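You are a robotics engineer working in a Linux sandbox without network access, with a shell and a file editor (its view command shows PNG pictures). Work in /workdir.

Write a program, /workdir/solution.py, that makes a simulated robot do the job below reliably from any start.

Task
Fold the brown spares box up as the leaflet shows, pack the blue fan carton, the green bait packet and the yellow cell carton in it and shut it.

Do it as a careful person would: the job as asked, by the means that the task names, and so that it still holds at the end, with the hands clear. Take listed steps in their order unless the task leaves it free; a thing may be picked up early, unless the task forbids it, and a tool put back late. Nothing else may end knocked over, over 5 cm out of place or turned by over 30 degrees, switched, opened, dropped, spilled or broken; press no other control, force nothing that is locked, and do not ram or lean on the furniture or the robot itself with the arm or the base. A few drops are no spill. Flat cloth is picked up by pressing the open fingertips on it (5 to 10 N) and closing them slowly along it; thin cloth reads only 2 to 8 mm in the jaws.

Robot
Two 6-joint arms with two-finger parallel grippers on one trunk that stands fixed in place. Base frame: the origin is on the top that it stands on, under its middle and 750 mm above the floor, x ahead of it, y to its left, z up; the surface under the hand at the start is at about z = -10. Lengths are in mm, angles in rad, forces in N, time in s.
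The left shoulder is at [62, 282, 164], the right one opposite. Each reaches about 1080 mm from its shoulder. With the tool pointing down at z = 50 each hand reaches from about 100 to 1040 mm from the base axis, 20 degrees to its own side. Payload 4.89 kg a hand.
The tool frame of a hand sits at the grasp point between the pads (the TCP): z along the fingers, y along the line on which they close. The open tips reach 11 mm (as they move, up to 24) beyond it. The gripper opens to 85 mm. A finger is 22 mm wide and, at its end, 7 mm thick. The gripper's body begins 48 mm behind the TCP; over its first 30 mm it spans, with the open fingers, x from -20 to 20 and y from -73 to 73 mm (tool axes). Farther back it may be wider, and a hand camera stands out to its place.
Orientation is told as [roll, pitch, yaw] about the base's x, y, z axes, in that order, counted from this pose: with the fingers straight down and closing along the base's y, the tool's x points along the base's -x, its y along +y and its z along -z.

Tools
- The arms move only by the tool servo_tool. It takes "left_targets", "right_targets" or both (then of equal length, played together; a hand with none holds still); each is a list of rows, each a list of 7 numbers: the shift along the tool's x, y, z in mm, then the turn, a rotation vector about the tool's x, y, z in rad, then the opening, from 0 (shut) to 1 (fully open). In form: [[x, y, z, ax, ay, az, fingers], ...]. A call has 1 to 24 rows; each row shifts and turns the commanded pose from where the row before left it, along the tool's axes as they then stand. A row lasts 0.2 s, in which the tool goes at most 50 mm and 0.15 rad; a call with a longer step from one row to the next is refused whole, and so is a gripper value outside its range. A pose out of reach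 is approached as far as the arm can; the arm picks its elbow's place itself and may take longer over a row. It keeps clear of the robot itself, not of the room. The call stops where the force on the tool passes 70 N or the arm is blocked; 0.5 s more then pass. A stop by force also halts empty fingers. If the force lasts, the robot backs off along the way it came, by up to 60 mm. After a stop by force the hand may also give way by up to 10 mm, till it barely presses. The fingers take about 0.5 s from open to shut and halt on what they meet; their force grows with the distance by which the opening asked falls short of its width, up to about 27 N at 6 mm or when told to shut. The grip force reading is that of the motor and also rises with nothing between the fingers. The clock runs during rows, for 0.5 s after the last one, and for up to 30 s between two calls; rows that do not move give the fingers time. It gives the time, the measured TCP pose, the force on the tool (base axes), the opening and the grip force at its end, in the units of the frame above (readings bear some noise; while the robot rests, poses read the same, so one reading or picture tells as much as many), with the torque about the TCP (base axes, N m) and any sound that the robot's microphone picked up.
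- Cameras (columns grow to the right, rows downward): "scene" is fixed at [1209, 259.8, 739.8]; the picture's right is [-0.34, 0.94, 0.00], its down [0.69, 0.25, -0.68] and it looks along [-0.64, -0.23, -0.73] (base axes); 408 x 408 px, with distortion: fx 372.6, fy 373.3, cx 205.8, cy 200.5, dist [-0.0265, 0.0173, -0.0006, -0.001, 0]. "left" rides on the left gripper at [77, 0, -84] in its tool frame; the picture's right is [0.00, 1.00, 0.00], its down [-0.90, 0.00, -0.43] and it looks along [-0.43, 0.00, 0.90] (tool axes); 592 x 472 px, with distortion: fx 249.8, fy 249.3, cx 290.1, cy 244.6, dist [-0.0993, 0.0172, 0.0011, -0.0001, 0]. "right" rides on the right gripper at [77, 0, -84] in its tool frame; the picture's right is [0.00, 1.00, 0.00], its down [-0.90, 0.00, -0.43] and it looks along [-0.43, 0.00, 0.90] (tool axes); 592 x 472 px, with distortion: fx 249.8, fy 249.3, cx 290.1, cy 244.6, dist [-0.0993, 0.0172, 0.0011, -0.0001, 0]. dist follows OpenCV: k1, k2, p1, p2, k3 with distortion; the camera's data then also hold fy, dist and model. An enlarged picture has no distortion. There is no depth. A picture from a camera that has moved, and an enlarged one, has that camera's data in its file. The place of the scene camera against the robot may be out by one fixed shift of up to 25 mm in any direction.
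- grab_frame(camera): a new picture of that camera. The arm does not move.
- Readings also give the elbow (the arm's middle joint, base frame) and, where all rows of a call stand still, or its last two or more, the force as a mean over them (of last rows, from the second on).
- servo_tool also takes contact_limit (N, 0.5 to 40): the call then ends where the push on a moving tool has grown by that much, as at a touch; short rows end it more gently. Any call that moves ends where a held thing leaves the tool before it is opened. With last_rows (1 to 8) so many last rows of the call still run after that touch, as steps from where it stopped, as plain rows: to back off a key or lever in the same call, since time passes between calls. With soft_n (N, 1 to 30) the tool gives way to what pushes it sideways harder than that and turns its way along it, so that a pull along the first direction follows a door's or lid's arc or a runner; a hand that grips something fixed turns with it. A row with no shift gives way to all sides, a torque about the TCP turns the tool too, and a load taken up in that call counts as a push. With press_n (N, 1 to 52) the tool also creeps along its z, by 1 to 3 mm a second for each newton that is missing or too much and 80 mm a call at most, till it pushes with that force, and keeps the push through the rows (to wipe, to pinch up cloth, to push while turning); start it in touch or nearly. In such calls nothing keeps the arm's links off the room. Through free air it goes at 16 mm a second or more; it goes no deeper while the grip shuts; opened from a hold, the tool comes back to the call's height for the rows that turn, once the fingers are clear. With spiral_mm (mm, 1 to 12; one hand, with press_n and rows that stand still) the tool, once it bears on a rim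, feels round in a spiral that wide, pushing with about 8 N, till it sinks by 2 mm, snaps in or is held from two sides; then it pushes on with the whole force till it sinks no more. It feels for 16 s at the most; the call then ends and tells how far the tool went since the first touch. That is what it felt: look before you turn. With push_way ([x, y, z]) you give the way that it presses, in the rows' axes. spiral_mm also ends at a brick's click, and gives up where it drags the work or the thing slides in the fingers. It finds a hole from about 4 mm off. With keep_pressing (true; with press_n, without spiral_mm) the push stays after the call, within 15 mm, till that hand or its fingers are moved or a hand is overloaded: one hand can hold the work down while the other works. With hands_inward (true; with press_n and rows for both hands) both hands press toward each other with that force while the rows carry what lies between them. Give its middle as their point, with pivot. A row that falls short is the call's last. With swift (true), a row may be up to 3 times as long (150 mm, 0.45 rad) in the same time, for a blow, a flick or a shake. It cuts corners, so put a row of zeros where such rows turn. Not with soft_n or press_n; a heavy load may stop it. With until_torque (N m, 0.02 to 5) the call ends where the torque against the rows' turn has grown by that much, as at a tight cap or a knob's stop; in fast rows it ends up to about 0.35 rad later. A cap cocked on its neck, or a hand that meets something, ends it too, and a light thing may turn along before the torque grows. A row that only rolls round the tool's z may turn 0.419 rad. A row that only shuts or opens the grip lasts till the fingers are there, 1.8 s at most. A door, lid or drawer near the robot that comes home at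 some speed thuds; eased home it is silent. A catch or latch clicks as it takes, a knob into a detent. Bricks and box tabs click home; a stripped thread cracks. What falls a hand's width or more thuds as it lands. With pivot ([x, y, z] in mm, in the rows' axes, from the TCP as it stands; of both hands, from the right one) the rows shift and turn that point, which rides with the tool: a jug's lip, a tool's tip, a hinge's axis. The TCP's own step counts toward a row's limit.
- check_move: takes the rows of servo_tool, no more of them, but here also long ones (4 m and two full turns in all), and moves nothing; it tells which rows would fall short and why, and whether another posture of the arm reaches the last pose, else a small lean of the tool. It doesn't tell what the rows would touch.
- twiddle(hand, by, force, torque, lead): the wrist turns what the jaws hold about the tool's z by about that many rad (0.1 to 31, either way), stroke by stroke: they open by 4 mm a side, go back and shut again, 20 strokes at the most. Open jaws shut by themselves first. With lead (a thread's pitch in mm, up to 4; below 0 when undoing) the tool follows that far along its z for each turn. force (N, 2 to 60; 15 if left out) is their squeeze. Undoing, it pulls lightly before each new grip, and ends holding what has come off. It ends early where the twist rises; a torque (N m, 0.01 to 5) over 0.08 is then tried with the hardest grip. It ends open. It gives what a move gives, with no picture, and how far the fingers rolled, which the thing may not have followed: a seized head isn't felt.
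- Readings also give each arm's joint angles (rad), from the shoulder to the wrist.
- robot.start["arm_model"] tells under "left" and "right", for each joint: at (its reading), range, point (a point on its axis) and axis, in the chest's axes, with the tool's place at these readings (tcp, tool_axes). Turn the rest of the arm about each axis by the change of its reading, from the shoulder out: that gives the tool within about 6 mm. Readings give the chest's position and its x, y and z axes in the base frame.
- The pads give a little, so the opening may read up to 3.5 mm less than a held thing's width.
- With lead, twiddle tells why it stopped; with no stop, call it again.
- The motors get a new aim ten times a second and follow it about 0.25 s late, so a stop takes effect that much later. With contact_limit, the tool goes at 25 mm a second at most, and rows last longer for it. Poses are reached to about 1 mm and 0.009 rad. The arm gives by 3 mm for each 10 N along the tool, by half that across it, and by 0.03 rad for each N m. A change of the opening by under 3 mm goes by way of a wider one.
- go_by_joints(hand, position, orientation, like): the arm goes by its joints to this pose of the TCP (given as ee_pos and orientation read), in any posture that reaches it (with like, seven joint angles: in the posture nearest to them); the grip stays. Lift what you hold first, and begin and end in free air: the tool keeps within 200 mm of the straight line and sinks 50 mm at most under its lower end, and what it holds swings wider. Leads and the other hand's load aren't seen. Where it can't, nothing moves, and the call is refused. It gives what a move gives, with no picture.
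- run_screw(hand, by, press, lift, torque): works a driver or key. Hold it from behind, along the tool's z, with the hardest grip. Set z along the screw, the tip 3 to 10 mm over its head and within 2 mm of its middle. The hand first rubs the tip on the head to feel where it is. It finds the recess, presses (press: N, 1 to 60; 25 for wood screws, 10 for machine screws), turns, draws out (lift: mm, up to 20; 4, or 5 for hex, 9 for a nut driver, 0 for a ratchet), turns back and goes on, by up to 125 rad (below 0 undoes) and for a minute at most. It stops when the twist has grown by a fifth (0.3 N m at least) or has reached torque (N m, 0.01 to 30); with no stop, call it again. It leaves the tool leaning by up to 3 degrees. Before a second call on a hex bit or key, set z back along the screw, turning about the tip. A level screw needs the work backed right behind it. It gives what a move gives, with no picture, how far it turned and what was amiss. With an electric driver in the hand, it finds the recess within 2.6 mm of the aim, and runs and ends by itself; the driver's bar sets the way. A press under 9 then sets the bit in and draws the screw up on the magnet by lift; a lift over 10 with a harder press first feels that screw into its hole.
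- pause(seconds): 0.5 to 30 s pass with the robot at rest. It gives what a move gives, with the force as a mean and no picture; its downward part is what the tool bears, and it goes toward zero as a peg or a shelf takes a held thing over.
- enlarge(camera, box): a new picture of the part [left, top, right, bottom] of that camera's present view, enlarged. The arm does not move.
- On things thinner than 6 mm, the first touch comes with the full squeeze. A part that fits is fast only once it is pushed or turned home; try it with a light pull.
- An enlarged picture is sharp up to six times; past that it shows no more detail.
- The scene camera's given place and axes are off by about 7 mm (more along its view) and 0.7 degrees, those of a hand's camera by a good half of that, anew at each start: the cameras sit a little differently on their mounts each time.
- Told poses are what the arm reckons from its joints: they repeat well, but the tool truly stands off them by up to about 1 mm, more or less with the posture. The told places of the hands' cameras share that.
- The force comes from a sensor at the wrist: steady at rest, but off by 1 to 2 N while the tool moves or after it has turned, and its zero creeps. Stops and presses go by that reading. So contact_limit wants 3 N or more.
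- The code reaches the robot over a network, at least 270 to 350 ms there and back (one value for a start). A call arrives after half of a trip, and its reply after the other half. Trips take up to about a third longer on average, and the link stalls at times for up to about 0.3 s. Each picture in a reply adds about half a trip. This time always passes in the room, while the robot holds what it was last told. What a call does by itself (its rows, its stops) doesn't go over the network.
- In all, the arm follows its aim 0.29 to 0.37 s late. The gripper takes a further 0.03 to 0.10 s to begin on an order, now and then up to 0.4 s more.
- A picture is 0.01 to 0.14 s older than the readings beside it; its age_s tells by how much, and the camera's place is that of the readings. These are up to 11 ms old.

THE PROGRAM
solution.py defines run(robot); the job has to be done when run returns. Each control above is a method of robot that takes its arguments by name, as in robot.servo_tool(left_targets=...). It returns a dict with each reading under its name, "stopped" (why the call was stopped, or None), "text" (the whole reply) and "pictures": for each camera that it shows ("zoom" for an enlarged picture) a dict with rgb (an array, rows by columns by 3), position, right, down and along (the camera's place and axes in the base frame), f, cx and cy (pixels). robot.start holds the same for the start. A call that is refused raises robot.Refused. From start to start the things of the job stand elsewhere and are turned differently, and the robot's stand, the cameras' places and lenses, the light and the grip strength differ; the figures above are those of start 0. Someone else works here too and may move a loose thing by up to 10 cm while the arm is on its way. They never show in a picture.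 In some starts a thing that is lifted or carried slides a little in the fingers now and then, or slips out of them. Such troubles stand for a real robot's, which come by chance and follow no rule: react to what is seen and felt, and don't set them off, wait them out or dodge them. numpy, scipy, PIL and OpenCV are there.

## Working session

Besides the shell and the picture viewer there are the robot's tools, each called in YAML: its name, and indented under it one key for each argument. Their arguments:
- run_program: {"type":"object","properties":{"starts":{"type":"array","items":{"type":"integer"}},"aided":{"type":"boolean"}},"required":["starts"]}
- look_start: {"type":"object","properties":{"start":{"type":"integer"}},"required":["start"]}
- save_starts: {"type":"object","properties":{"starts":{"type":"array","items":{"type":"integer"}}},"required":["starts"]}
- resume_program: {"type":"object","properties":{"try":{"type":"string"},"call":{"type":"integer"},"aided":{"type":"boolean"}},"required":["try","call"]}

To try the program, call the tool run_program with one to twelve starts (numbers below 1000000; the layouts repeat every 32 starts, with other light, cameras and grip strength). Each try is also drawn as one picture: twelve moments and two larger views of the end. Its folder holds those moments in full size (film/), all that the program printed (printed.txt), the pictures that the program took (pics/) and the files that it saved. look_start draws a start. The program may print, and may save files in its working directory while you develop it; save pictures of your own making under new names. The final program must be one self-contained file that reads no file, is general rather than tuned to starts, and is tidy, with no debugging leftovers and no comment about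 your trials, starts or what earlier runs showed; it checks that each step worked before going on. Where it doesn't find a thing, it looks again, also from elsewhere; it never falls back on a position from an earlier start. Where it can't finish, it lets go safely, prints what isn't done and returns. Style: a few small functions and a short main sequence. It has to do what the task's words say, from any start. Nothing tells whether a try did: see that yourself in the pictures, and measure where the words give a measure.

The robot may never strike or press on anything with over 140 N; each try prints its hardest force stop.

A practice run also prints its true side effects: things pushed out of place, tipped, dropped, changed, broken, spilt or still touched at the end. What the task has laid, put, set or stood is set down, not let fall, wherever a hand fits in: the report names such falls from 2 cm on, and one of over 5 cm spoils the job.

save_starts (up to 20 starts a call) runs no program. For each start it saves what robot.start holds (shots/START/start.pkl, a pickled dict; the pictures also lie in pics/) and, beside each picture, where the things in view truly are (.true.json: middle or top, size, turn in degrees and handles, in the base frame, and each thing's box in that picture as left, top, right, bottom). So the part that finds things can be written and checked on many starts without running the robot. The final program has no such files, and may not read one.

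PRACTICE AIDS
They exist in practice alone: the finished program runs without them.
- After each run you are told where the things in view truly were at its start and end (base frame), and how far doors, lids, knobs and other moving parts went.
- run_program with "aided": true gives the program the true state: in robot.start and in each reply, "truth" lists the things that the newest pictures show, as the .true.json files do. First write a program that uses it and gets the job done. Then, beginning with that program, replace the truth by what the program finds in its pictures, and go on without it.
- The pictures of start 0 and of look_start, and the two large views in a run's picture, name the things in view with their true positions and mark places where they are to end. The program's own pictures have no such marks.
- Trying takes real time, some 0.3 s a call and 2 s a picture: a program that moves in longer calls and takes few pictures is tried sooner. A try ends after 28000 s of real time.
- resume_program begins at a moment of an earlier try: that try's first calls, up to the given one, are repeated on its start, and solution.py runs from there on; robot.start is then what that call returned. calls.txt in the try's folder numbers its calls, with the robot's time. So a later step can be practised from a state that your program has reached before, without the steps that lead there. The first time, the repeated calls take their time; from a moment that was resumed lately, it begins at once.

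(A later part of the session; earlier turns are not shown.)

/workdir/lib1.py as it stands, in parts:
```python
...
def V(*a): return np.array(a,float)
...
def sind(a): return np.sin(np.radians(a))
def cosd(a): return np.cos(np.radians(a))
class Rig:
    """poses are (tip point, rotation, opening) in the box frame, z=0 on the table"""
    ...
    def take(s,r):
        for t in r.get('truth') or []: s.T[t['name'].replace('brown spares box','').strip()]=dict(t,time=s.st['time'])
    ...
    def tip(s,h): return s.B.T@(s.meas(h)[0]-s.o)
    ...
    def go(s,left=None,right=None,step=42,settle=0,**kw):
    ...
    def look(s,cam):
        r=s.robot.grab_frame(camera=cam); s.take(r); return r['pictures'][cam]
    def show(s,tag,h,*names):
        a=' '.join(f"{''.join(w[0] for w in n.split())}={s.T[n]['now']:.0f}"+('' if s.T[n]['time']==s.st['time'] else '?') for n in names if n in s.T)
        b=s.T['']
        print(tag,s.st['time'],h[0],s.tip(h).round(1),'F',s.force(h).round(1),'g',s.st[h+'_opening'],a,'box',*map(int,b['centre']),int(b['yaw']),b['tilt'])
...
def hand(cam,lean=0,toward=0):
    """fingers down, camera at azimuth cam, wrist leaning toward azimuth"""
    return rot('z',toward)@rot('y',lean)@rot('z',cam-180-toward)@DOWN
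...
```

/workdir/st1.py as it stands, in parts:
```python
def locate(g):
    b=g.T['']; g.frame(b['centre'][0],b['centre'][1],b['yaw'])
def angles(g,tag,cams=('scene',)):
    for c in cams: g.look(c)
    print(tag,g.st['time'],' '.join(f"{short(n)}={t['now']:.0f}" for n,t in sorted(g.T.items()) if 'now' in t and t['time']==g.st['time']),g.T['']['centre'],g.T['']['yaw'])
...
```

resume_program:
  try: "010_start25"
  call: 42
  aided: true

```text
start 25: the program ran to its end; ended at 178 s after 24 calls; force stops 0; side effects: spares box is still touched; spares box left back ear is still touched; picture: runs/012_start25/film.png
truly, at the start (base frame, mm): brown spares box middle [703.0, 31.0, -8.0], turned -90.0 degrees; blue fan carton middle [313.0, -34.0, 11.0], turned -82.0 degrees; brown spares box inside top [704.0, 31.0, -7.0], turned -90.0 degrees; green bait packet middle [397.0, -18.0, 11.0], turned -79.0 degrees; yellow cell carton middle [480.0, -2.0, 12.0], turned -76.0 degrees; brown spares box right front ear middle [615.0, -73.0, -8.0], turned to -0.0 degrees (shut 90.0, open 0.0); brown spares box left front ear middle [616.0, 135.0, -8.0], turned to -0.0 degrees (shut 90.0, open 0.0); narrow parts board middle [397.0, -18.0, -4.0], turned -79.0 degrees; brown spares box left side middle [703.0, 135.0, -8.0], turned to -0.0 degrees (shut 90.0, open 0.0); brown spares box right side middle [702.0, -73.0, -8.0], turned to -0.0 degrees (shut 90.0, open 0.0); brown spares box inner wall middle [567.0, 31.0, -8.0], turned to 0.0 degrees (shut 90.0, open 0.0); brown spares box wall top middle [592.0, 31.0, -8.0], turned to -0.0 degrees (shut 90.0, open 0.0); brown spares box front wall middle [618.0, 31.0, -8.0], turned to -0.0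 degrees (shut 90.0, open 0.0); box leaflet middle [864.0, -276.0, 123.0], turned 174.0 degrees; brown spares box left back ear middle [787.0, 135.0, -8.0], turned to 0.0 degrees (shut 90.0, open 0.0); brown spares box right back ear middle [786.0, -73.0, -8.0], turned to 0.0 degrees (shut 90.0, open 0.0)
truly, at the end (base frame, mm): brown spares box middle [751.0, 98.0, -9.0], turned -70.0 degrees; blue fan carton middle [313.0, -34.0, 11.0], turned -82.0 degrees; brown spares box inside top [753.0, 98.0, -7.0], turned -70.0 degrees; green bait packet middle [397.0, -18.0, 11.0], turned -79.0 degrees; yellow cell carton middle [480.0, -2.0, 12.0], turned -76.0 degrees; brown spares box back wall middle [830.0, 127.0, -9.0], turned to 0.4 degrees (shut 90.0, open 0.0); brown spares box right back ear middle [833.0, 55.0, 22.0], turned to 80.7 degrees (shut 90.0, open 0.0); brown spares box left back ear middle [787.0, 182.0, 22.0], turned to 80.0 degrees (shut 90.0, open 0.0); brown spares box left front ear middle [670.0, 136.0, 23.0], turned to 80.1 degrees (shut 90.0, open 0.0); brown spares box right front ear middle [714.0, 15.0, 24.0], turned to 80.2 degrees (shut 90.0, open 0.0); brown spares box right side middle [782.0, 12.0, 12.0], turned to 65.8 degrees (shut 90.0, open 0.0); brown spares box left side middle [720.0, 182.0, 12.0], turned to 67.6 degrees (shut 90.0, open 0.0); brown spares box front wall middle [672.0, 69.0, -8.0], turned to -0.1 degrees (shut 90.0, open 0.0); brown spares box wall top middle [648.0, 60.0, -8.0], turned to 0.6 degrees (shut 90.0, open 0.0); brown spares box lid middle [904.0, 154.0, -8.0], turned to -0.1 degrees (shut 90.0, open 0.0); brown spares box inner wall middle [624.0, 51.0, -8.0], turned to 0.7 degrees (shut 90.0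, open 0.0)
truly, parts that move: brown spares box right front ear turns from 90 (shut) to 0 (open) degrees: -0 at the start, -0 to 80.2 on the way, 80.2 at the end; brown spares box left front ear turns from 90 (shut) to 0 (open) degrees: -0 at the start, -0 to 80.1 on the way, 80.1 at the end; brown spares box left side turns from 90 (shut) to 0 (open) degrees: -0 at the start, -0 to 68 on the way, 67.6 at the end; brown spares box right side turns from 90 (shut) to 0 (open) degrees: -0 at the start, -0 to 65.8 on the way, 65.8 at the end; brown spares box inner wall turns from 90 (shut) to 0 (open) degrees: 0 at the start, 0 to 2.4 on the way, 0.7 at the end; brown spares box wall top turns from 90 (shut) to 0 (open) degrees: -0 at the start, -0 to 2.9 on the way, 0.6 at the end; brown spares box front wall turns from 90 (shut) to 0 (open) degrees: -0 at the start, -0.1 to 5.1 on the way, -0.1 at the end; brown spares box left back ear turns from 90 (shut) to 0 (open) degrees: 0 at the start, 0 to 80 on the way, 80 at the end
s 125.1 bw=0 fw=0 iw=0 lbe=80 lfe=80 ls=68 l=-0 rbe=81 rfe=80 rs=66 wt=0 [750.0, 98.0, -9.0] -70.0
table 135.7 r [  -0.1 -189.3   -0.2] F [2.  1.1 5.7] g 40.1  box 751 98 -9 -70 0
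-163 137.5 r [   0.2 -190.1    0. ] F [1.1 2.8 1.1] g 39.5 fw=0 wt=0 iw=0 ls=68 rs=66 lfe=80 rfe=80 box 751 98 -9 -70 0
-152 139.7 r [   0.4 -179.8   -0.1] F [ 3.  -1.9  2. ] g 40.1 fw=0 wt=0 iw=0 ls=68 rs=66 lfe=80 rfe=80 box 751 98 -9 -70 0
-150 141.4 r [   0.3 -178.     0.1] F [ 2.8 -2.3  2.6] g 40.5 fw=1 wt=0 iw=0 ls=68 rs=66 lfe=80 rfe=80 box 751 98 -9 -70 0
-148 143.0 r [   0.2 -176.    -0. ] F [ 2.2 -2.6  2.7] g 40.5 fw=1 wt=0 iw=0 ls=68 rs=66 lfe=80 rfe=80 box 751 98 -9 -70 0
2 144.8 r [   0.3 -176.2    1.6] F [ 2.4 -0.5 -0.9] g 40.1 fw=2 wt=0 iw=0 ls=68 rs=66 lfe=80 rfe=80 box 751 98 -9 -70 0
4 146.6 r [   0.2 -175.8    4.9] F [ 2.6 -0.2 -0.9] g 40.1 fw=3 wt=1 iw=1 ls=68 rs=66 lfe=80 rfe=80 box 751 98 -9 -70 0
8 148.6 r [   0.3 -174.7   11.5] F [ 2.6 -0.3 -0.9] g 40.1 fw=5 wt=3 iw=2 ls=68 rs=66 lfe=80 rfe=80 box 751 98 -9 -70 0
20 151.2 r [   0.1 -169.4   29.3] F [ 1.9  2.4 -0.6] g 39.5 fw=-0 wt=1 iw=1 ls=68 rs=66 lfe=80 rfe=80 box 751 98 -9 -70 0
60 154.6 r [  -0.2 -131.4   74.7] F [ 2.2  2.4 -0.7] g 39.5 fw=-0 wt=1 iw=1 ls=68 rs=66 lfe=80 rfe=80 box 751 98 -9 -70 0
97 158.3 r [ -0.4 -75.8  70. ] F [ 1.   4.3 -0.3] g 39.5 fw=-0 wt=1 iw=1 ls=68 rs=66 lfe=80 rfe=80 box 751 98 -9 -70 0
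180 161.2 r [  0.4 -45.7  44. ] F [ 1.1  4.4 -0. ] g 41.2 fw=-0 wt=1 iw=1 ls=68 rs=66 lfe=80 rfe=80 box 751 98 -9 -70 0
225 164.0 r [  0.3 -48.   27.2] F [ 1.6  2.8 -0.4] g 31.2 fw=-0 wt=1 iw=1 ls=68 rs=66 lfe=80 rfe=80 box 751 98 -9 -70 0
250 165.8 r [  0.5 -53.3  20.9] F [ 2.1  2.3 -0.4] g 20.7 fw=-0 wt=1 iw=1 ls=68 rs=66 lfe=80 rfe=80 box 751 98 -9 -70 0
270 168.1 r [  0.3 -57.7  17.7] F [ 1.9  2.4 -0.6] g 10.4 fw=-0 wt=1 iw=1 ls=68 rs=66 lfe=80 rfe=80 box 751 98 -9 -70 0
pinch 170.2 r [  0.4 -57.7  17.8] F [ 1.9  2.4 -0.7] g 0.0 fw=-0 wt=1 iw=1 ls=68 rs=66 lfe=80 rfe=80 box 751 98 -9 -70 0
down 172.3 r [  0.5 -57.7  11.7] F [ 1.9  2.6 -0.5] g 0.0 fw=-0 wt=1 iw=1 ls=68 rs=66 lfe=80 rfe=80 box 751 98 -9 -70 0
open 174.6 r [  0.6 -57.5  17.5] F [ 1.8  2.6 -0.4] g 34.0 fw=-0 wt=1 iw=1 ls=68 rs=66 lfe=80 rfe=80 box 751 98 -9 -70 0
up 177.6 r [  0.7 -58.2  80.1] F [ 2.   2.4 -0.8] g 34.0 fw=-0 wt=1 iw=1 ls=68 rs=66 lfe=80 rfe=80 box 751 98 -9 -70 0
```

```bash
cd /workdir; d=$(ls -d runs/* | tail -1); head -c -2500 $d/printed.txt
```

```text
(no output)
```

```bash
cd /workdir
cat > st2.py <<'E'
def jaws(B,w,lean,cam,x=0,e=-1):
    """inner finger's tip corner at B=(y,z); the wrist leans toward e*y"""
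    return (V(x,B[0]+e*w/2*cosd(lean),B[1]-w/2*sind(lean)),hand(cam,lean,90*e),w/85)
def front(g,cam):
    N=('front wall','wall top','inner wall','left side','right side','left front ear','right front ear')
    def back(y,z,lean,w=0): return jaws((y-7*cosd(lean),z-7*sind(lean)),w,lean,cam)
    g.go(right=[back(-163,80,0),back(-163,8,0)])
    g.go(right=back(-163,-3,0),step=3,settle=2); z=g.tip('right')[2]+.6
    g.go(right=[back(-163,z,0),back(-150,z,0)],step=3,settle=2); g.show('edge','right',*N[:3])
    arc=lambda a,r,lean=0: back(-61.6-r*cosd(a),z+r*sind(a),lean)
    g.go(right=[arc(a,88.4) for a in range(2,21,2)],settle=2); g.show('20','right',*N[:3])
    g.go(right=[arc(a,88.4) for a in range(24,61,4)],settle=2); g.show('60','right',*N)
    g.go(right=[arc(70,88,8),arc(80,87,16),arc(90,85,25),arc(97,82,25)],step=6,settle=2); g.show('97','right',*N)
    g.go(right=[back(-38,78,25),back(-24,71,25)],step=6,settle=2); g.show('150','right',*N)
    g.go(right=[back(-24,71,25,w) for w in range(5,46,5)],settle=2); g.show('open','right',*N)
    g.go(right=[jaws((-26,53),43,25,cam)],step=4,settle=2); g.show('180','right',*N)
    g.go(right=[jaws((-27,40),38,15,cam),jaws((-33,29),31,7,cam)],step=4,settle=2); g.show('225','right',*N)
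    g.go(right=[jaws((-43,21),21,0,cam)],step=4,settle=2); g.show('250','right',*N)
    g.look('left')
    g.go(right=[jaws((-48,19),16,0,cam),jaws((-53.3,18),10,0,cam)],step=4,settle=2); g.show('270','right',*N)
    g.go(right=(None,None,0),settle=3); g.show('pinch','right',*N)
    g.go(right=V(0,-58.3,12),step=2,settle=3); g.show('down','right',*N)
    g.go(right=[V(0,-58.3,18),(None,None,.4)],settle=3)
    g.go(right=V(0,-58.3,80),step=10,settle=3); g.show('up','right',*N)
    g.look('left')
E
cat lib1.py st1.py st2.py > solution.py; cat >> solution.py <<'E'
def run(robot):
    g=Rig(robot); angles(g,'s'); locate(g)
    front(g,0)
E
```

```text
(no output)
```

resume_program:
  try: "010_start25"
  call: 42
  aided: true

```text
start 25: the program ran to its end; ended at 174 s after 20 calls; force stops 0; side effects: spares box is still touched; spares box left back ear is still touched; picture: runs/013_start25/film.png
truly, at the start (base frame, mm): brown spares box middle [703.0, 31.0, -8.0], turned -90.0 degrees; blue fan carton middle [313.0, -34.0, 11.0], turned -82.0 degrees; brown spares box inside top [704.0, 31.0, -7.0], turned -90.0 degrees; green bait packet middle [397.0, -18.0, 11.0], turned -79.0 degrees; yellow cell carton middle [480.0, -2.0, 12.0], turned -76.0 degrees; brown spares box right front ear middle [615.0, -73.0, -8.0], turned to -0.0 degrees (shut 90.0, open 0.0); brown spares box left front ear middle [616.0, 135.0, -8.0], turned to -0.0 degrees (shut 90.0, open 0.0); narrow parts board middle [397.0, -18.0, -4.0], turned -79.0 degrees; brown spares box left side middle [703.0, 135.0, -8.0], turned to -0.0 degrees (shut 90.0, open 0.0); brown spares box right side middle [702.0, -73.0, -8.0], turned to -0.0 degrees (shut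 90.0, open 0.0); brown spares box inner wall middle [567.0, 31.0, -8.0], turned to 0.0 degrees (shut 90.0, open 0.0); brown spares box wall top middle [592.0, 31.0, -8.0], turned to -0.0 degrees (shut 90.0, open 0.0); brown spares box front wall middle [618.0, 31.0, -8.0], turned to -0.0 degrees (shut 90.0, open 0.0); box leaflet middle [864.0, -276.0, 123.0], turned 174.0 degrees; brown spares box left back ear middle [787.0, 135.0, -8.0], turned to 0.0 degrees (shut 90.0, open 0.0); brown spares box right back ear middle [786.0, -73.0, -8.0], turned to 0.0 degrees (shut 90.0, open 0.0)
truly, at the end (base frame, mm): brown spares box middle [751.0, 98.0, -9.0], turned -70.0 degrees; blue fan carton middle [313.0, -34.0, 11.0], turned -82.0 degrees; brown spares box inside top [753.0, 98.0, -7.0], turned -70.0 degrees; green bait packet middle [397.0, -18.0, 11.0], turned -79.0 degrees; yellow cell carton middle [480.0, -2.0, 12.0], turned -76.0 degrees; brown spares box back wall middle [830.0, 127.0, -9.0], turned to 0.4 degrees (shut 90.0, open 0.0); brown spares box right back ear middle [833.0, 55.0, 22.0], turned to 80.7 degrees (shut 90.0, open 0.0); brown spares box left back ear middle [787.0, 182.0, 22.0], turned to 80.0 degrees (shut 90.0, open 0.0); brown spares box left front ear middle [670.0, 136.0, 23.0], turned to 80.1 degrees (shut 90.0, open 0.0); brown spares box right front ear middle [714.0, 15.0, 24.0], turned to 80.2 degrees (shut 90.0, open 0.0); brown spares box right side middle [782.0, 12.0, 12.0], turned to 65.8 degrees (shut 90.0, open 0.0); brown spares box left side middle [720.0, 182.0, 12.0], turned to 67.6 degrees (shut 90.0, open 0.0); brown spares box front wall middle [672.0, 69.0, -8.0], turned to -0.1 degrees (shut 90.0, open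 0.0); brown spares box wall top middle [648.0, 60.0, -8.0], turned to -0.0 degrees (shut 90.0, open 0.0); brown spares box lid middle [904.0, 154.0, -8.0], turned to -0.1 degrees (shut 90.0, open 0.0); brown spares box inner wall middle [624.0, 51.0, -8.0], turned to 0.0 degrees (shut 90.0, open 0.0)
truly, parts that move: brown spares box right front ear turns from 90 (shut) to 0 (open) degrees: -0 at the start, -0 to 80.2 on the way, 80.2 at the end; brown spares box left front ear turns from 90 (shut) to 0 (open) degrees: -0 at the start, -0 to 80.1 on the way, 80.1 at the end; brown spares box left side turns from 90 (shut) to 0 (open) degrees: -0 at the start, -0 to 68 on the way, 67.6 at the end; brown spares box right side turns from 90 (shut) to 0 (open) degrees: -0 at the start, -0 to 65.8 on the way, 65.8 at the end; brown spares box inner wall turns from 90 (shut) to 0 (open) degrees: 0 at the start, 0 to 0 on the way, 0 at the end; brown spares box wall top turns from 90 (shut) to 0 (open) degrees: -0 at the start, -0 to -0 on the way, -0 at the end; brown spares box front wall turns from 90 (shut) to 0 (open) degrees: -0 at the start, -0.1 to 0.2 on the way, -0.1 at the end; brown spares box left back ear turns from 90 (shut) to 0 (open) degrees: 0 at the start, 0 to 80 on the way, 80 at the end
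s 125.1 bw=0 fw=0 iw=0 lbe=80 lfe=80 ls=68 l=-0 rbe=81 rfe=80 rs=66 wt=0 [750.0, 98.0, -9.0] -70.0
edge 138.1 r [  -0.3 -157.1    2.5] F [ 1.5 -0.5  5. ] g 0.0 fw=-0 wt=-0 iw=0 box 751 98 -9 -70 0
20 141.5 r [   0.3 -151.3   31. ] F [ 2.   2.2 -0.6] g 0.0 fw=-0 wt=-0 iw=0 box 751 98 -9 -70 0
60 144.9 r [  -0.3 -112.8   77.2] F [ 2.1  2.5 -0.8] g 0.0 fw=-0 wt=-0 iw=0 ls=68 rs=66 lfe=80 rfe=80 box 751 98 -9 -70 0
97 148.5 r [  0.  -57.7  79.2] F [ 1.1  4.1 -0.2] g 0.0 fw=-0 wt=-0 iw=0 ls=68 rs=66 lfe=80 rfe=80 box 751 98 -9 -70 0
150 151.1 r [  0.7 -30.1  68.4] F [ 1.1  4.2 -0.1] g 0.0 fw=-0 wt=-0 iw=0 ls=68 rs=66 lfe=80 rfe=80 box 751 98 -9 -70 0
open 154.3 r [ -0.3 -50.4  58.3] F [ 1.3  4.3 -0.2] g 44.8 fw=-0 wt=-0 iw=0 ls=68 rs=66 lfe=80 rfe=80 box 751 98 -9 -70 0
180 156.6 r [  0.3 -45.2  43.7] F [ 1.   4.2 -0.4] g 42.8 fw=-0 wt=-0 iw=0 ls=68 rs=66 lfe=80 rfe=80 box 751 98 -9 -70 0
225 159.9 r [  0.2 -48.4  27.5] F [ 1.7  2.9 -0.3] g 30.8 fw=-0 wt=-0 iw=0 ls=68 rs=66 lfe=80 rfe=80 box 751 98 -9 -70 0
250 161.7 r [  0.4 -53.4  20.6] F [ 1.6  2.3 -0.5] g 20.3 fw=-0 wt=-0 iw=0 ls=68 rs=66 lfe=80 rfe=80 box 751 98 -9 -70 0
270 164.2 r [  0.1 -57.6  17.8] F [ 2.   2.4 -0.4] g 10.4 fw=-0 wt=-0 iw=0 ls=68 rs=66 lfe=80 rfe=80 box 751 98 -9 -70 0
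pinch 166.2 r [  0.3 -58.1  17.7] F [ 2.2  2.7 -0.5] g 0.0 fw=-0 wt=-0 iw=0 ls=68 rs=66 lfe=80 rfe=80 box 751 98 -9 -70 0
down 168.4 r [  0.3 -58.1  12.1] F [ 1.8  2.2 -0.5] g 0.0 fw=-0 wt=-0 iw=0 ls=68 rs=66 lfe=80 rfe=80 box 751 98 -9 -70 0
up 173.7 r [  0.4 -58.1  80.1] F [ 1.8  2.6 -0.6] g 34.0 fw=-0 wt=-0 iw=0 ls=68 rs=66 lfe=80 rfe=80 box 751 98 -9 -70 0
```

```bash
cd /workdir
python3 - <<'E'
s=open('st2.py').read()
a=s.index("    def back("); b=s.index("    g.go(right=[jaws((-26,53)")
s=s[:a]+'''    def back(y,z,lean): return (V(0,y-11*cosd(lean),z-11*sind(lean)),hand(270,lean,270),0)
    g.go(right=[back(-163,80,0),back(-163,8,0)])
    g.go(right=back(-163,-3,0),step=3,settle=2); z=g.tip('right')[2]+.4
    g.go(right=[back(-163,z,0),back(-151,z,0)],step=3,settle=2); g.show('edge','right',*N[:3])
    arc=lambda a,r,lean=0: back(-61.6-r*cosd(a),z+r*sind(a),lean)
    g.go(right=[arc(a,89.4) for a in range(2,21,2)],settle=2); g.show('20','right',*N[:3])
    g.go(right=[arc(a,89.4) for a in range(24,61,4)],settle=2); g.show('60','right',*N)
    g.go(right=[arc(70,88,8),arc(80,87,16),arc(90,85,25),arc(97,82,25)],step=6,settle=2); g.show('97','right',*N)
    g.go(right=[back(-36,80,25),V(0,-33,68)],step=6,settle=2); g.show('150','right',*N)
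    g.go(right=(None,hand(cam,25,270)),step=6,settle=2); g.show('spun','right',*N)
    g.go(right=[jaws((-31,68.5),w,25,cam) for w in range(5,46,5)],settle=2); g.show('open','right',*N)
'''+s[b:]
open('st2.py','w').write(s)
E
cat lib1.py st1.py st2.py > solution.py; cat >> solution.py <<'E'
def run(robot):
    g=Rig(robot); angles(g,'s'); locate(g)
    front(g,0)
E
```

```text
(no output)
```

resume_program:
  try: "010_start25"
  call: 42
  aided: true

```text
start 25: the program ran to its end; ended at 175 s after 20 calls; force stops 0; side effects: spares box is still touched; picture: runs/014_start25/film.png
truly, at the start (base frame, mm): brown spares box middle [703.0, 31.0, -8.0], turned -90.0 degrees; blue fan carton middle [313.0, -34.0, 11.0], turned -82.0 degrees; brown spares box inside top [704.0, 31.0, -7.0], turned -90.0 degrees; green bait packet middle [397.0, -18.0, 11.0], turned -79.0 degrees; yellow cell carton middle [480.0, -2.0, 12.0], turned -76.0 degrees; brown spares box right front ear middle [615.0, -73.0, -8.0], turned to -0.0 degrees (shut 90.0, open 0.0); brown spares box left front ear middle [616.0, 135.0, -8.0], turned to -0.0 degrees (shut 90.0, open 0.0); narrow parts board middle [397.0, -18.0, -4.0], turned -79.0 degrees; brown spares box left side middle [703.0, 135.0, -8.0], turned to -0.0 degrees (shut 90.0, open 0.0); brown spares box right side middle [702.0, -73.0, -8.0], turned to -0.0 degrees (shut 90.0, open 0.0); brown spares box inner wall middle [567.0, 31.0, -8.0], turned to 0.0 degrees (shut 90.0, open 0.0); brown spares box wall top middle [592.0, 31.0, -8.0], turned to -0.0 degrees (shut 90.0, open 0.0); brown spares box front wall middle [618.0, 31.0, -8.0], turned to -0.0 degrees (shut 90.0, open 0.0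); box leaflet middle [864.0, -276.0, 123.0], turned 174.0 degrees; brown spares box left back ear middle [787.0, 135.0, -8.0], turned to 0.0 degrees (shut 90.0, open 0.0); brown spares box right back ear middle [786.0, -73.0, -8.0], turned to 0.0 degrees (shut 90.0, open 0.0)
truly, at the end (base frame, mm): brown spares box middle [752.0, 98.0, -9.0], turned -70.0 degrees; blue fan carton middle [313.0, -34.0, 11.0], turned -82.0 degrees; brown spares box inside top [754.0, 98.0, -7.0], turned -70.0 degrees; green bait packet middle [397.0, -18.0, 11.0], turned -79.0 degrees; yellow cell carton middle [480.0, -2.0, 12.0], turned -76.0 degrees; brown spares box back wall middle [831.0, 127.0, -9.0], turned to 0.4 degrees (shut 90.0, open 0.0); brown spares box wall top middle [690.0, 75.0, 33.0], turned to 144.9 degrees (shut 90.0, open 0.0); brown spares box right back ear middle [835.0, 52.0, 24.0], turned to 80.7 degrees (shut 90.0, open 0.0); brown spares box left back ear middle [786.0, 187.0, 24.0], turned to 80.2 degrees (shut 90.0, open 0.0); brown spares box front wall middle [691.0, 76.0, 14.0], turned to 81.3 degrees (shut 90.0, open 0.0); brown spares box inner wall middle [705.0, 81.0, 14.0], turned to 4.6 degrees (shut 90.0, open 0.0); brown spares box right side middle [784.0, 10.0, 11.0], turned to 58.6 degrees (shut 90.0, open 0.0); brown spares box left side middle [720.0, 186.0, 11.0], turned to 58.2 degrees (shut 90.0, open 0.0); brown spares box right front ear middle [752.0, 7.0, 15.0], turned to 161.7 degrees (shut 90.0, open 0.0); brown spares box left front ear middle [693.0, 168.0, 15.0], turned to 161.5 degrees (shut 90.0, open 0.0); brown spares box lid middle [905.0, 154.0, -8.0], turned to -0.1 degrees (shut 90.0, open 0.0)
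truly, parts that move: brown spares box right front ear turns from 90 (shut) to 0 (open) degrees: -0 at the start, -0 to 168.7 on the way, 161.7 at the end; brown spares box left front ear turns from 90 (shut) to 0 (open) degrees: -0 at the start, -0 to 168.7 on the way, 161.5 at the end; brown spares box left side turns from 90 (shut) to 0 (open) degrees: -0 at the start, -0 to 68 on the way, 58.2 at the end; brown spares box right side turns from 90 (shut) to 0 (open) degrees: -0 at the start, -0 to 65.8 on the way, 58.6 at the end; brown spares box inner wall turns from 90 (shut) to 0 (open) degrees: 0 at the start, -8 to 11.5 on the way, 4.6 at the end; brown spares box wall top turns from 90 (shut) to 0 (open) degrees: -0 at the start, -0 to 154.6 on the way, 144.9 at the end; brown spares box front wall turns from 90 (shut) to 0 (open) degrees: -0 at the start, -0 to 110.1 on the way, 81.3 at the end; brown spares box left back ear turns from 90 (shut) to 0 (open) degrees: 0 at the start, 0 to 80.2 on the way, 80.2 at the end
s 125.1 bw=0 fw=0 iw=0 lbe=80 lfe=80 ls=68 l=-0 rbe=81 rfe=80 rs=66 wt=0 [750.0, 98.0, -9.0] -70.0
edge 134.5 r [  -0.4 -166.8   -0. ] F [  1.2 -15.3   2.7] g 0.0 fw=0 wt=0 iw=0 box 751 98 -9 -70 0
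20 137.9 r [  -0.5 -159.6   30.2] F [ 0.6 -9.1  1.4] g 0.0 fw=8 wt=12 iw=11 box 752 98 -9 -70 0
60 141.3 r [  -0.4 -118.1   77.7] F [-0.4 -2.3  0.4] g 0.0 fw=46 wt=18 iw=10 ls=68 rs=66 lfe=80 rfe=80 box 752 98 -9 -70 0
97 145.0 r [ -0.4 -61.7  77.6] F [0.3 0.2 0.8] g 0.0 fw=88 wt=14 iw=7 ls=68 rs=66 lfe=91 rfe=91 box 752 98 -9 -70 0
150 147.5 r [  0.3 -33.2  68.6] F [-0.9 -1.2  1.6] g 0.0 fw=104 wt=21 iw=11 ls=65 rs=64 lfe=135 rfe=129 box 752 98 -9 -70 0
spun 151.3 r [  0.4 -33.7  68.9] F [1.3 2.3 1.5] g 0.0 fw=104 wt=18 iw=8 ls=63 rs=60 lfe=132 rfe=126 box 752 98 -9 -70 0
open 154.9 r [  0.1 -51.3  61.1] F [1.6 3.5 2.6] g 45.6 fw=106 wt=18 iw=8 ls=62 rs=58 lfe=133 rfe=127 box 752 98 -9 -70 0
180 158.0 r [ -0.2 -44.6  47.7] F [1.2 4.2 5.5] g 43.5 fw=110 wt=30 iw=12 ls=59 rs=57 lfe=145 rfe=141 box 752 98 -9 -70 0
225 160.6 r [ -0.2 -46.6  31.7] F [1.2 5.5 6.3] g 31.5 fw=108 wt=102 iw=8 ls=58 rs=59 lfe=169 rfe=169 box 752 98 -9 -70 0
250 162.5 r [  0.1 -52.1  23.7] F [1.6 4.7 5.7] g 21.3 fw=91 wt=137 iw=7 ls=58 rs=59 lfe=165 rfe=165 box 752 98 -9 -70 0
270 164.9 r [  0.4 -54.5  23.5] F [2.7 6.8 7. ] g 17.7 fw=86 wt=150 iw=-3 ls=58 rs=59 lfe=162 rfe=163 box 752 98 -9 -70 0
pinch 166.7 r [  0.4 -54.8  23.6] F [2.6 6.3 7.1] g 16.7 fw=86 wt=154 iw=-8 ls=58 rs=59 lfe=162 rfe=162 box 752 98 -9 -70 0
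down 168.9 r [  0.4 -55.   23.5] F [ 3.2  3.  18.5] g 16.7 fw=86 wt=155 iw=-8 ls=58 rs=59 lfe=162 rfe=162 box 752 98 -9 -70 0
up 174.2 r [ -0.1 -58.3  80.2] F [ 1.8  2.4 -0.4] g 34.4 fw=82 wt=145 iw=5 ls=58 rs=59 lfe=162 rfe=162 box 752 98 -9 -70 0
```

```bash
cd /workdir
cat lib1.py st1.py > solution.py; cat >> solution.py <<'E'
def run(robot):
    g=Rig(robot); locate(g)
    g.go(right=[(V(30,0,150),hand(270),0),V(30,0,10)],left=[(V(-100,0,150),hand(180,10,180),0),V(-100,0,12)],settle=2); g.show('free','right'); g.show('free','left')
    g.go(right=V(30,0,-7),step=3,settle=2); g.show('press','right')
    for x in (40,50,60): g.go(right=V(x,0,-7),step=2); g.show('drag','right')
    g.go(right=V(57,0,-22),step=2); g.show('hold','right')
    g.go(left=V(-100,0,0),step=2,settle=2); g.show('press','left')
    for y in (10,20,30): g.go(left=V(-100,y,0),step=2); g.show('drag','left')
    g.go(left=[V(-100,30,20),(V(-146,0,20),hand(180))],step=8);g.go(left=(V(-146,0,20),hand(180)),step=8)
    P=lambda u,z: V(-(81.5+11+u),0,z); n='left side'
    g.go(left=P(52,-3),step=3,settle=2); z=g.tip('left')[2]+.3; locate(g)
    g.go(left=[P(52,z),P(40,z)],step=3,settle=2); g.show('edge','left',n)
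    g.go(left=[P(40*cosd(a),z+40*sind(a)) for a in range(4,41,4)]+[P(44*cosd(a),z+42*sind(a)) for a in (50,60,70)])
    for w in (0,3,7,20,30,30,30):
        g.go(left=[P(0,36),P(-14,33),P(-24,27)],step=8)
        if w: g.st=robot.pause(seconds=w); g.take(g.st)
        g.show('over','left',n)
        g.go(left=[P(0,40),P(20,40)],step=15); g.show('rel','left',n)
E
```

```text
(no output)
```

run_program:
  starts: [25]
  aided: true

```text
start 25: the program ran to its end; ended at 195 s after 35 calls; force stops 0; side effects: spares box is still touched; picture: runs/015_start25/film.png
truly, at the start (base frame, mm): brown spares box middle [703.0, 31.0, -8.0], turned -90.0 degrees; blue fan carton middle [313.0, -34.0, 11.0], turned -82.0 degrees; brown spares box inside top [704.0, 31.0, -7.0], turned -90.0 degrees; green bait packet middle [397.0, -18.0, 11.0], turned -79.0 degrees; yellow cell carton middle [480.0, -2.0, 12.0], turned -76.0 degrees; brown spares box right front ear middle [615.0, -73.0, -8.0], turned to -0.0 degrees (shut 90.0, open 0.0); brown spares box left front ear middle [616.0, 135.0, -8.0], turned to -0.0 degrees (shut 90.0, open 0.0); narrow parts board middle [397.0, -18.0, -4.0], turned -79.0 degrees; brown spares box left side middle [703.0, 135.0, -8.0], turned to -0.0 degrees (shut 90.0, open 0.0); brown spares box right side middle [702.0, -73.0, -8.0], turned to -0.0 degrees (shut 90.0, open 0.0); brown spares box inner wall middle [567.0, 31.0, -8.0], turned to 0.0 degrees (shut 90.0, open 0.0); brown spares box wall top middle [592.0, 31.0, -8.0], turned to -0.0 degrees (shut 90.0, open 0.0); brown spares box front wall middle [618.0, 31.0, -8.0], turned to -0.0 degrees (shut 90.0, open 0.0); box leaflet middle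 [864.0, -276.0, 123.0], turned 174.0 degrees; brown spares box left back ear middle [787.0, 135.0, -8.0], turned to 0.0 degrees (shut 90.0, open 0.0); brown spares box right back ear middle [786.0, -73.0, -8.0], turned to 0.0 degrees (shut 90.0, open 0.0)
truly, at the end (base frame, mm): brown spares box middle [707.0, 10.0, -9.0], turned -90.0 degrees; blue fan carton middle [313.0, -34.0, 11.0], turned -82.0 degrees; brown spares box inside top [709.0, 10.0, -7.0], turned -90.0 degrees; green bait packet middle [397.0, -18.0, 11.0], turned -79.0 degrees; yellow cell carton middle [480.0, -2.0, 12.0], turned -76.0 degrees; brown spares box left side middle [707.0, 95.0, 14.0], turned to 80.4 degrees (shut 90.0, open 0.0); brown spares box right side middle [708.0, -95.0, -8.0], turned to 0.4 degrees (shut 90.0, open 0.0); brown spares box front wall middle [623.0, 9.0, -8.0], turned to 0.1 degrees (shut 90.0, open 0.0); brown spares box back wall middle [791.0, 10.0, -8.0], turned to 0.2 degrees (shut 90.0, open 0.0); brown spares box left front ear middle [620.0, 95.0, 14.0], turned to -1.4 degrees (shut 90.0, open 0.0); brown spares box left back ear middle [790.0, 96.0, 13.0], turned to -1.4 degrees (shut 90.0, open 0.0); brown spares box right back ear middle [791.0, -94.0, -8.0], turned to 0.3 degrees (shut 90.0, open 0.0); brown spares box right front ear middle [621.0, -95.0, -8.0], turned to 0.0 degrees (shut 90.0, open 0.0); brown spares box wall top middle [597.0, 9.0, -8.0], turned to -0.0 degrees (shut 90.0, open 0.0); brown spares box inner wall middle [571.0, 9.0, -8.0], turned to -0.0 degrees (shut 90.0, open 0.0); brown spares box lid middle [870.0, 10.0, -8.0], turned to -0.2 degrees (shut 90.0, open 0.0)
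truly, parts that move: brown spares box right front ear turns from 90 (shut) to 0 (open) degrees: -0 at the start, -0 to -0 on the way, 0 at the end; brown spares box left front ear turns from 90 (shut) to 0 (open) degrees: -0 at the start, -1.6 to -0 on the way, -1.4 at the end; brown spares box left side turns from 90 (shut) to 0 (open) degrees: -0 at the start, -0 to 135.1 on the way, 80.4 at the end; brown spares box right side turns from 90 (shut) to 0 (open) degrees: -0 at the start, -0 to 0.4 on the way, 0.4 at the end; brown spares box inner wall turns from 90 (shut) to 0 (open) degrees: 0 at the start, 0 to 0 on the way, -0 at the end; brown spares box wall top turns from 90 (shut) to 0 (open) degrees: -0 at the start, -0 to -0 on the way, -0 at the end; brown spares box front wall turns from 90 (shut) to 0 (open) degrees: -0 at the start, -0 to 0.1 on the way, 0.1 at the end; brown spares box left back ear turns from 90 (shut) to 0 (open) degrees: 0 at the start, -1.6 to 0.2 on the way, -1.4 at the end
free 4.5 r [30.1 -0.3  9.8] F [ 0.   0.1 -0.3] g 0.0  box 703 31 -8 -90 0
free 4.5 l [-100.8   -0.2   11.3] F [-1.1  0.5 -2. ] g 0.0  box 703 31 -8 -90 0
press 7.1 r [30.2 -0.5  2.3] F [ 3.1 -6.1 18. ] g 0.0  box 703 31 -8 -90 0
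drag 9.1 r [36.8  1.1  2.2] F [-7.  -0.8 15.9] g 0.0  box 704 26 -8 -90 0
drag 11.1 r [46.3  0.9  2.3] F [-7.4 -1.  16.7] g 0.0  box 704 18 -8 -90 0
drag 13.1 r [56.4  1.3  2.4] F [-7.4 -1.7 17.7] g 0.0  box 704 10 -8 -90 0
hold 15.7 r [56.5  1.4  2.1] F [  3.2 -11.4  48.2] g 0.0  box 704 10 -9 -90 0
press 18.3 l [-101.1   -0.1    3.5] F [-1.2 -2.   5.2] g 0.0  box 705 10 -9 -90 0
drag 20.3 l [-100.9    9.6    3.5] F [-2.6 -3.8  5.8] g 0.0  box 705 10 -9 -90 0
drag 22.3 l [-100.8   19.7    3.8] F [-2.1 -3.7  5.1] g 0.0  box 705 10 -9 -90 0
drag 24.3 l [-100.7   30.     3.4] F [-1.7 -3.9  5. ] g 0.0  box 705 10 -9 -90 0
edge 36.2 l [-137.3   -0.6    0.3] F [-11.8  -0.9   2.6] g 0.0 ls=0 box 705 10 -9 -90 0
over 42.1 l [-70.2  -0.6  26.4] F [-5.   0.3 -0.5] g 0.0 ls=134 box 705 10 -9 -90 0
rel 43.9 l [-113.1   -0.9   39.1] F [-0.4  0.3 -2. ] g 0.0 ls=69 box 705 10 -9 -90 0
over 50.2 l [-69.5  -0.4  26.5] F [-4.9 -0.2 -0.6] g 0.0 ls=135 box 705 10 -9 -90 0
rel 52.0 l [-112.5   -1.    39. ] F [-0.4  0.3 -2.1] g 0.0 ls=78 box 705 10 -9 -90 0
over 62.3 l [-69.6  -0.5  26.7] F [-4.2  0.1 -0.5] g 0.0 ls=135 box 706 10 -9 -90 0
rel 64.1 l [-113.    -0.9   39. ] F [-0.3 -0.1 -2.2] g 0.0 ls=80 box 706 10 -9 -90 0
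over 87.4 l [-69.2   0.1  27. ] F [-4.4 -0.  -1. ] g 0.0 ls=135 box 706 10 -9 -90 0
rel 89.3 l [-112.6   -0.4   38.9] F [ 0.   0.4 -2.2] g 0.0 ls=80 box 706 10 -9 -90 0
over 122.6 l [-69.1  -0.1  27. ] F [-4.1  0.1 -0.8] g 0.0 ls=135 box 707 10 -9 -90 0
rel 124.4 l [-112.4   -0.9   39.1] F [-0.9  0.1 -2. ] g 0.0 ls=80 box 707 10 -9 -90 0
over 157.7 l [-69.    0.   27.2] F [-4.   0.1 -1. ] g 0.0 ls=135 box 707 10 -9 -90 0
rel 159.5 l [-112.4   -0.5   39.5] F [-0.6  0.1 -2. ] g 0.0 ls=80 box 707 10 -9 -90 0
over 192.8 l [-68.9  -0.7  26.9] F [-4.7 -0.1 -0.7] g 0.0 ls=135 box 707 10 -9 -90 0
rel 194.6 l [-112.6   -0.5   39.4] F [-0.7 -0.2 -2. ] g 0.0 ls=80 box 707 10 -9 -90 0
```

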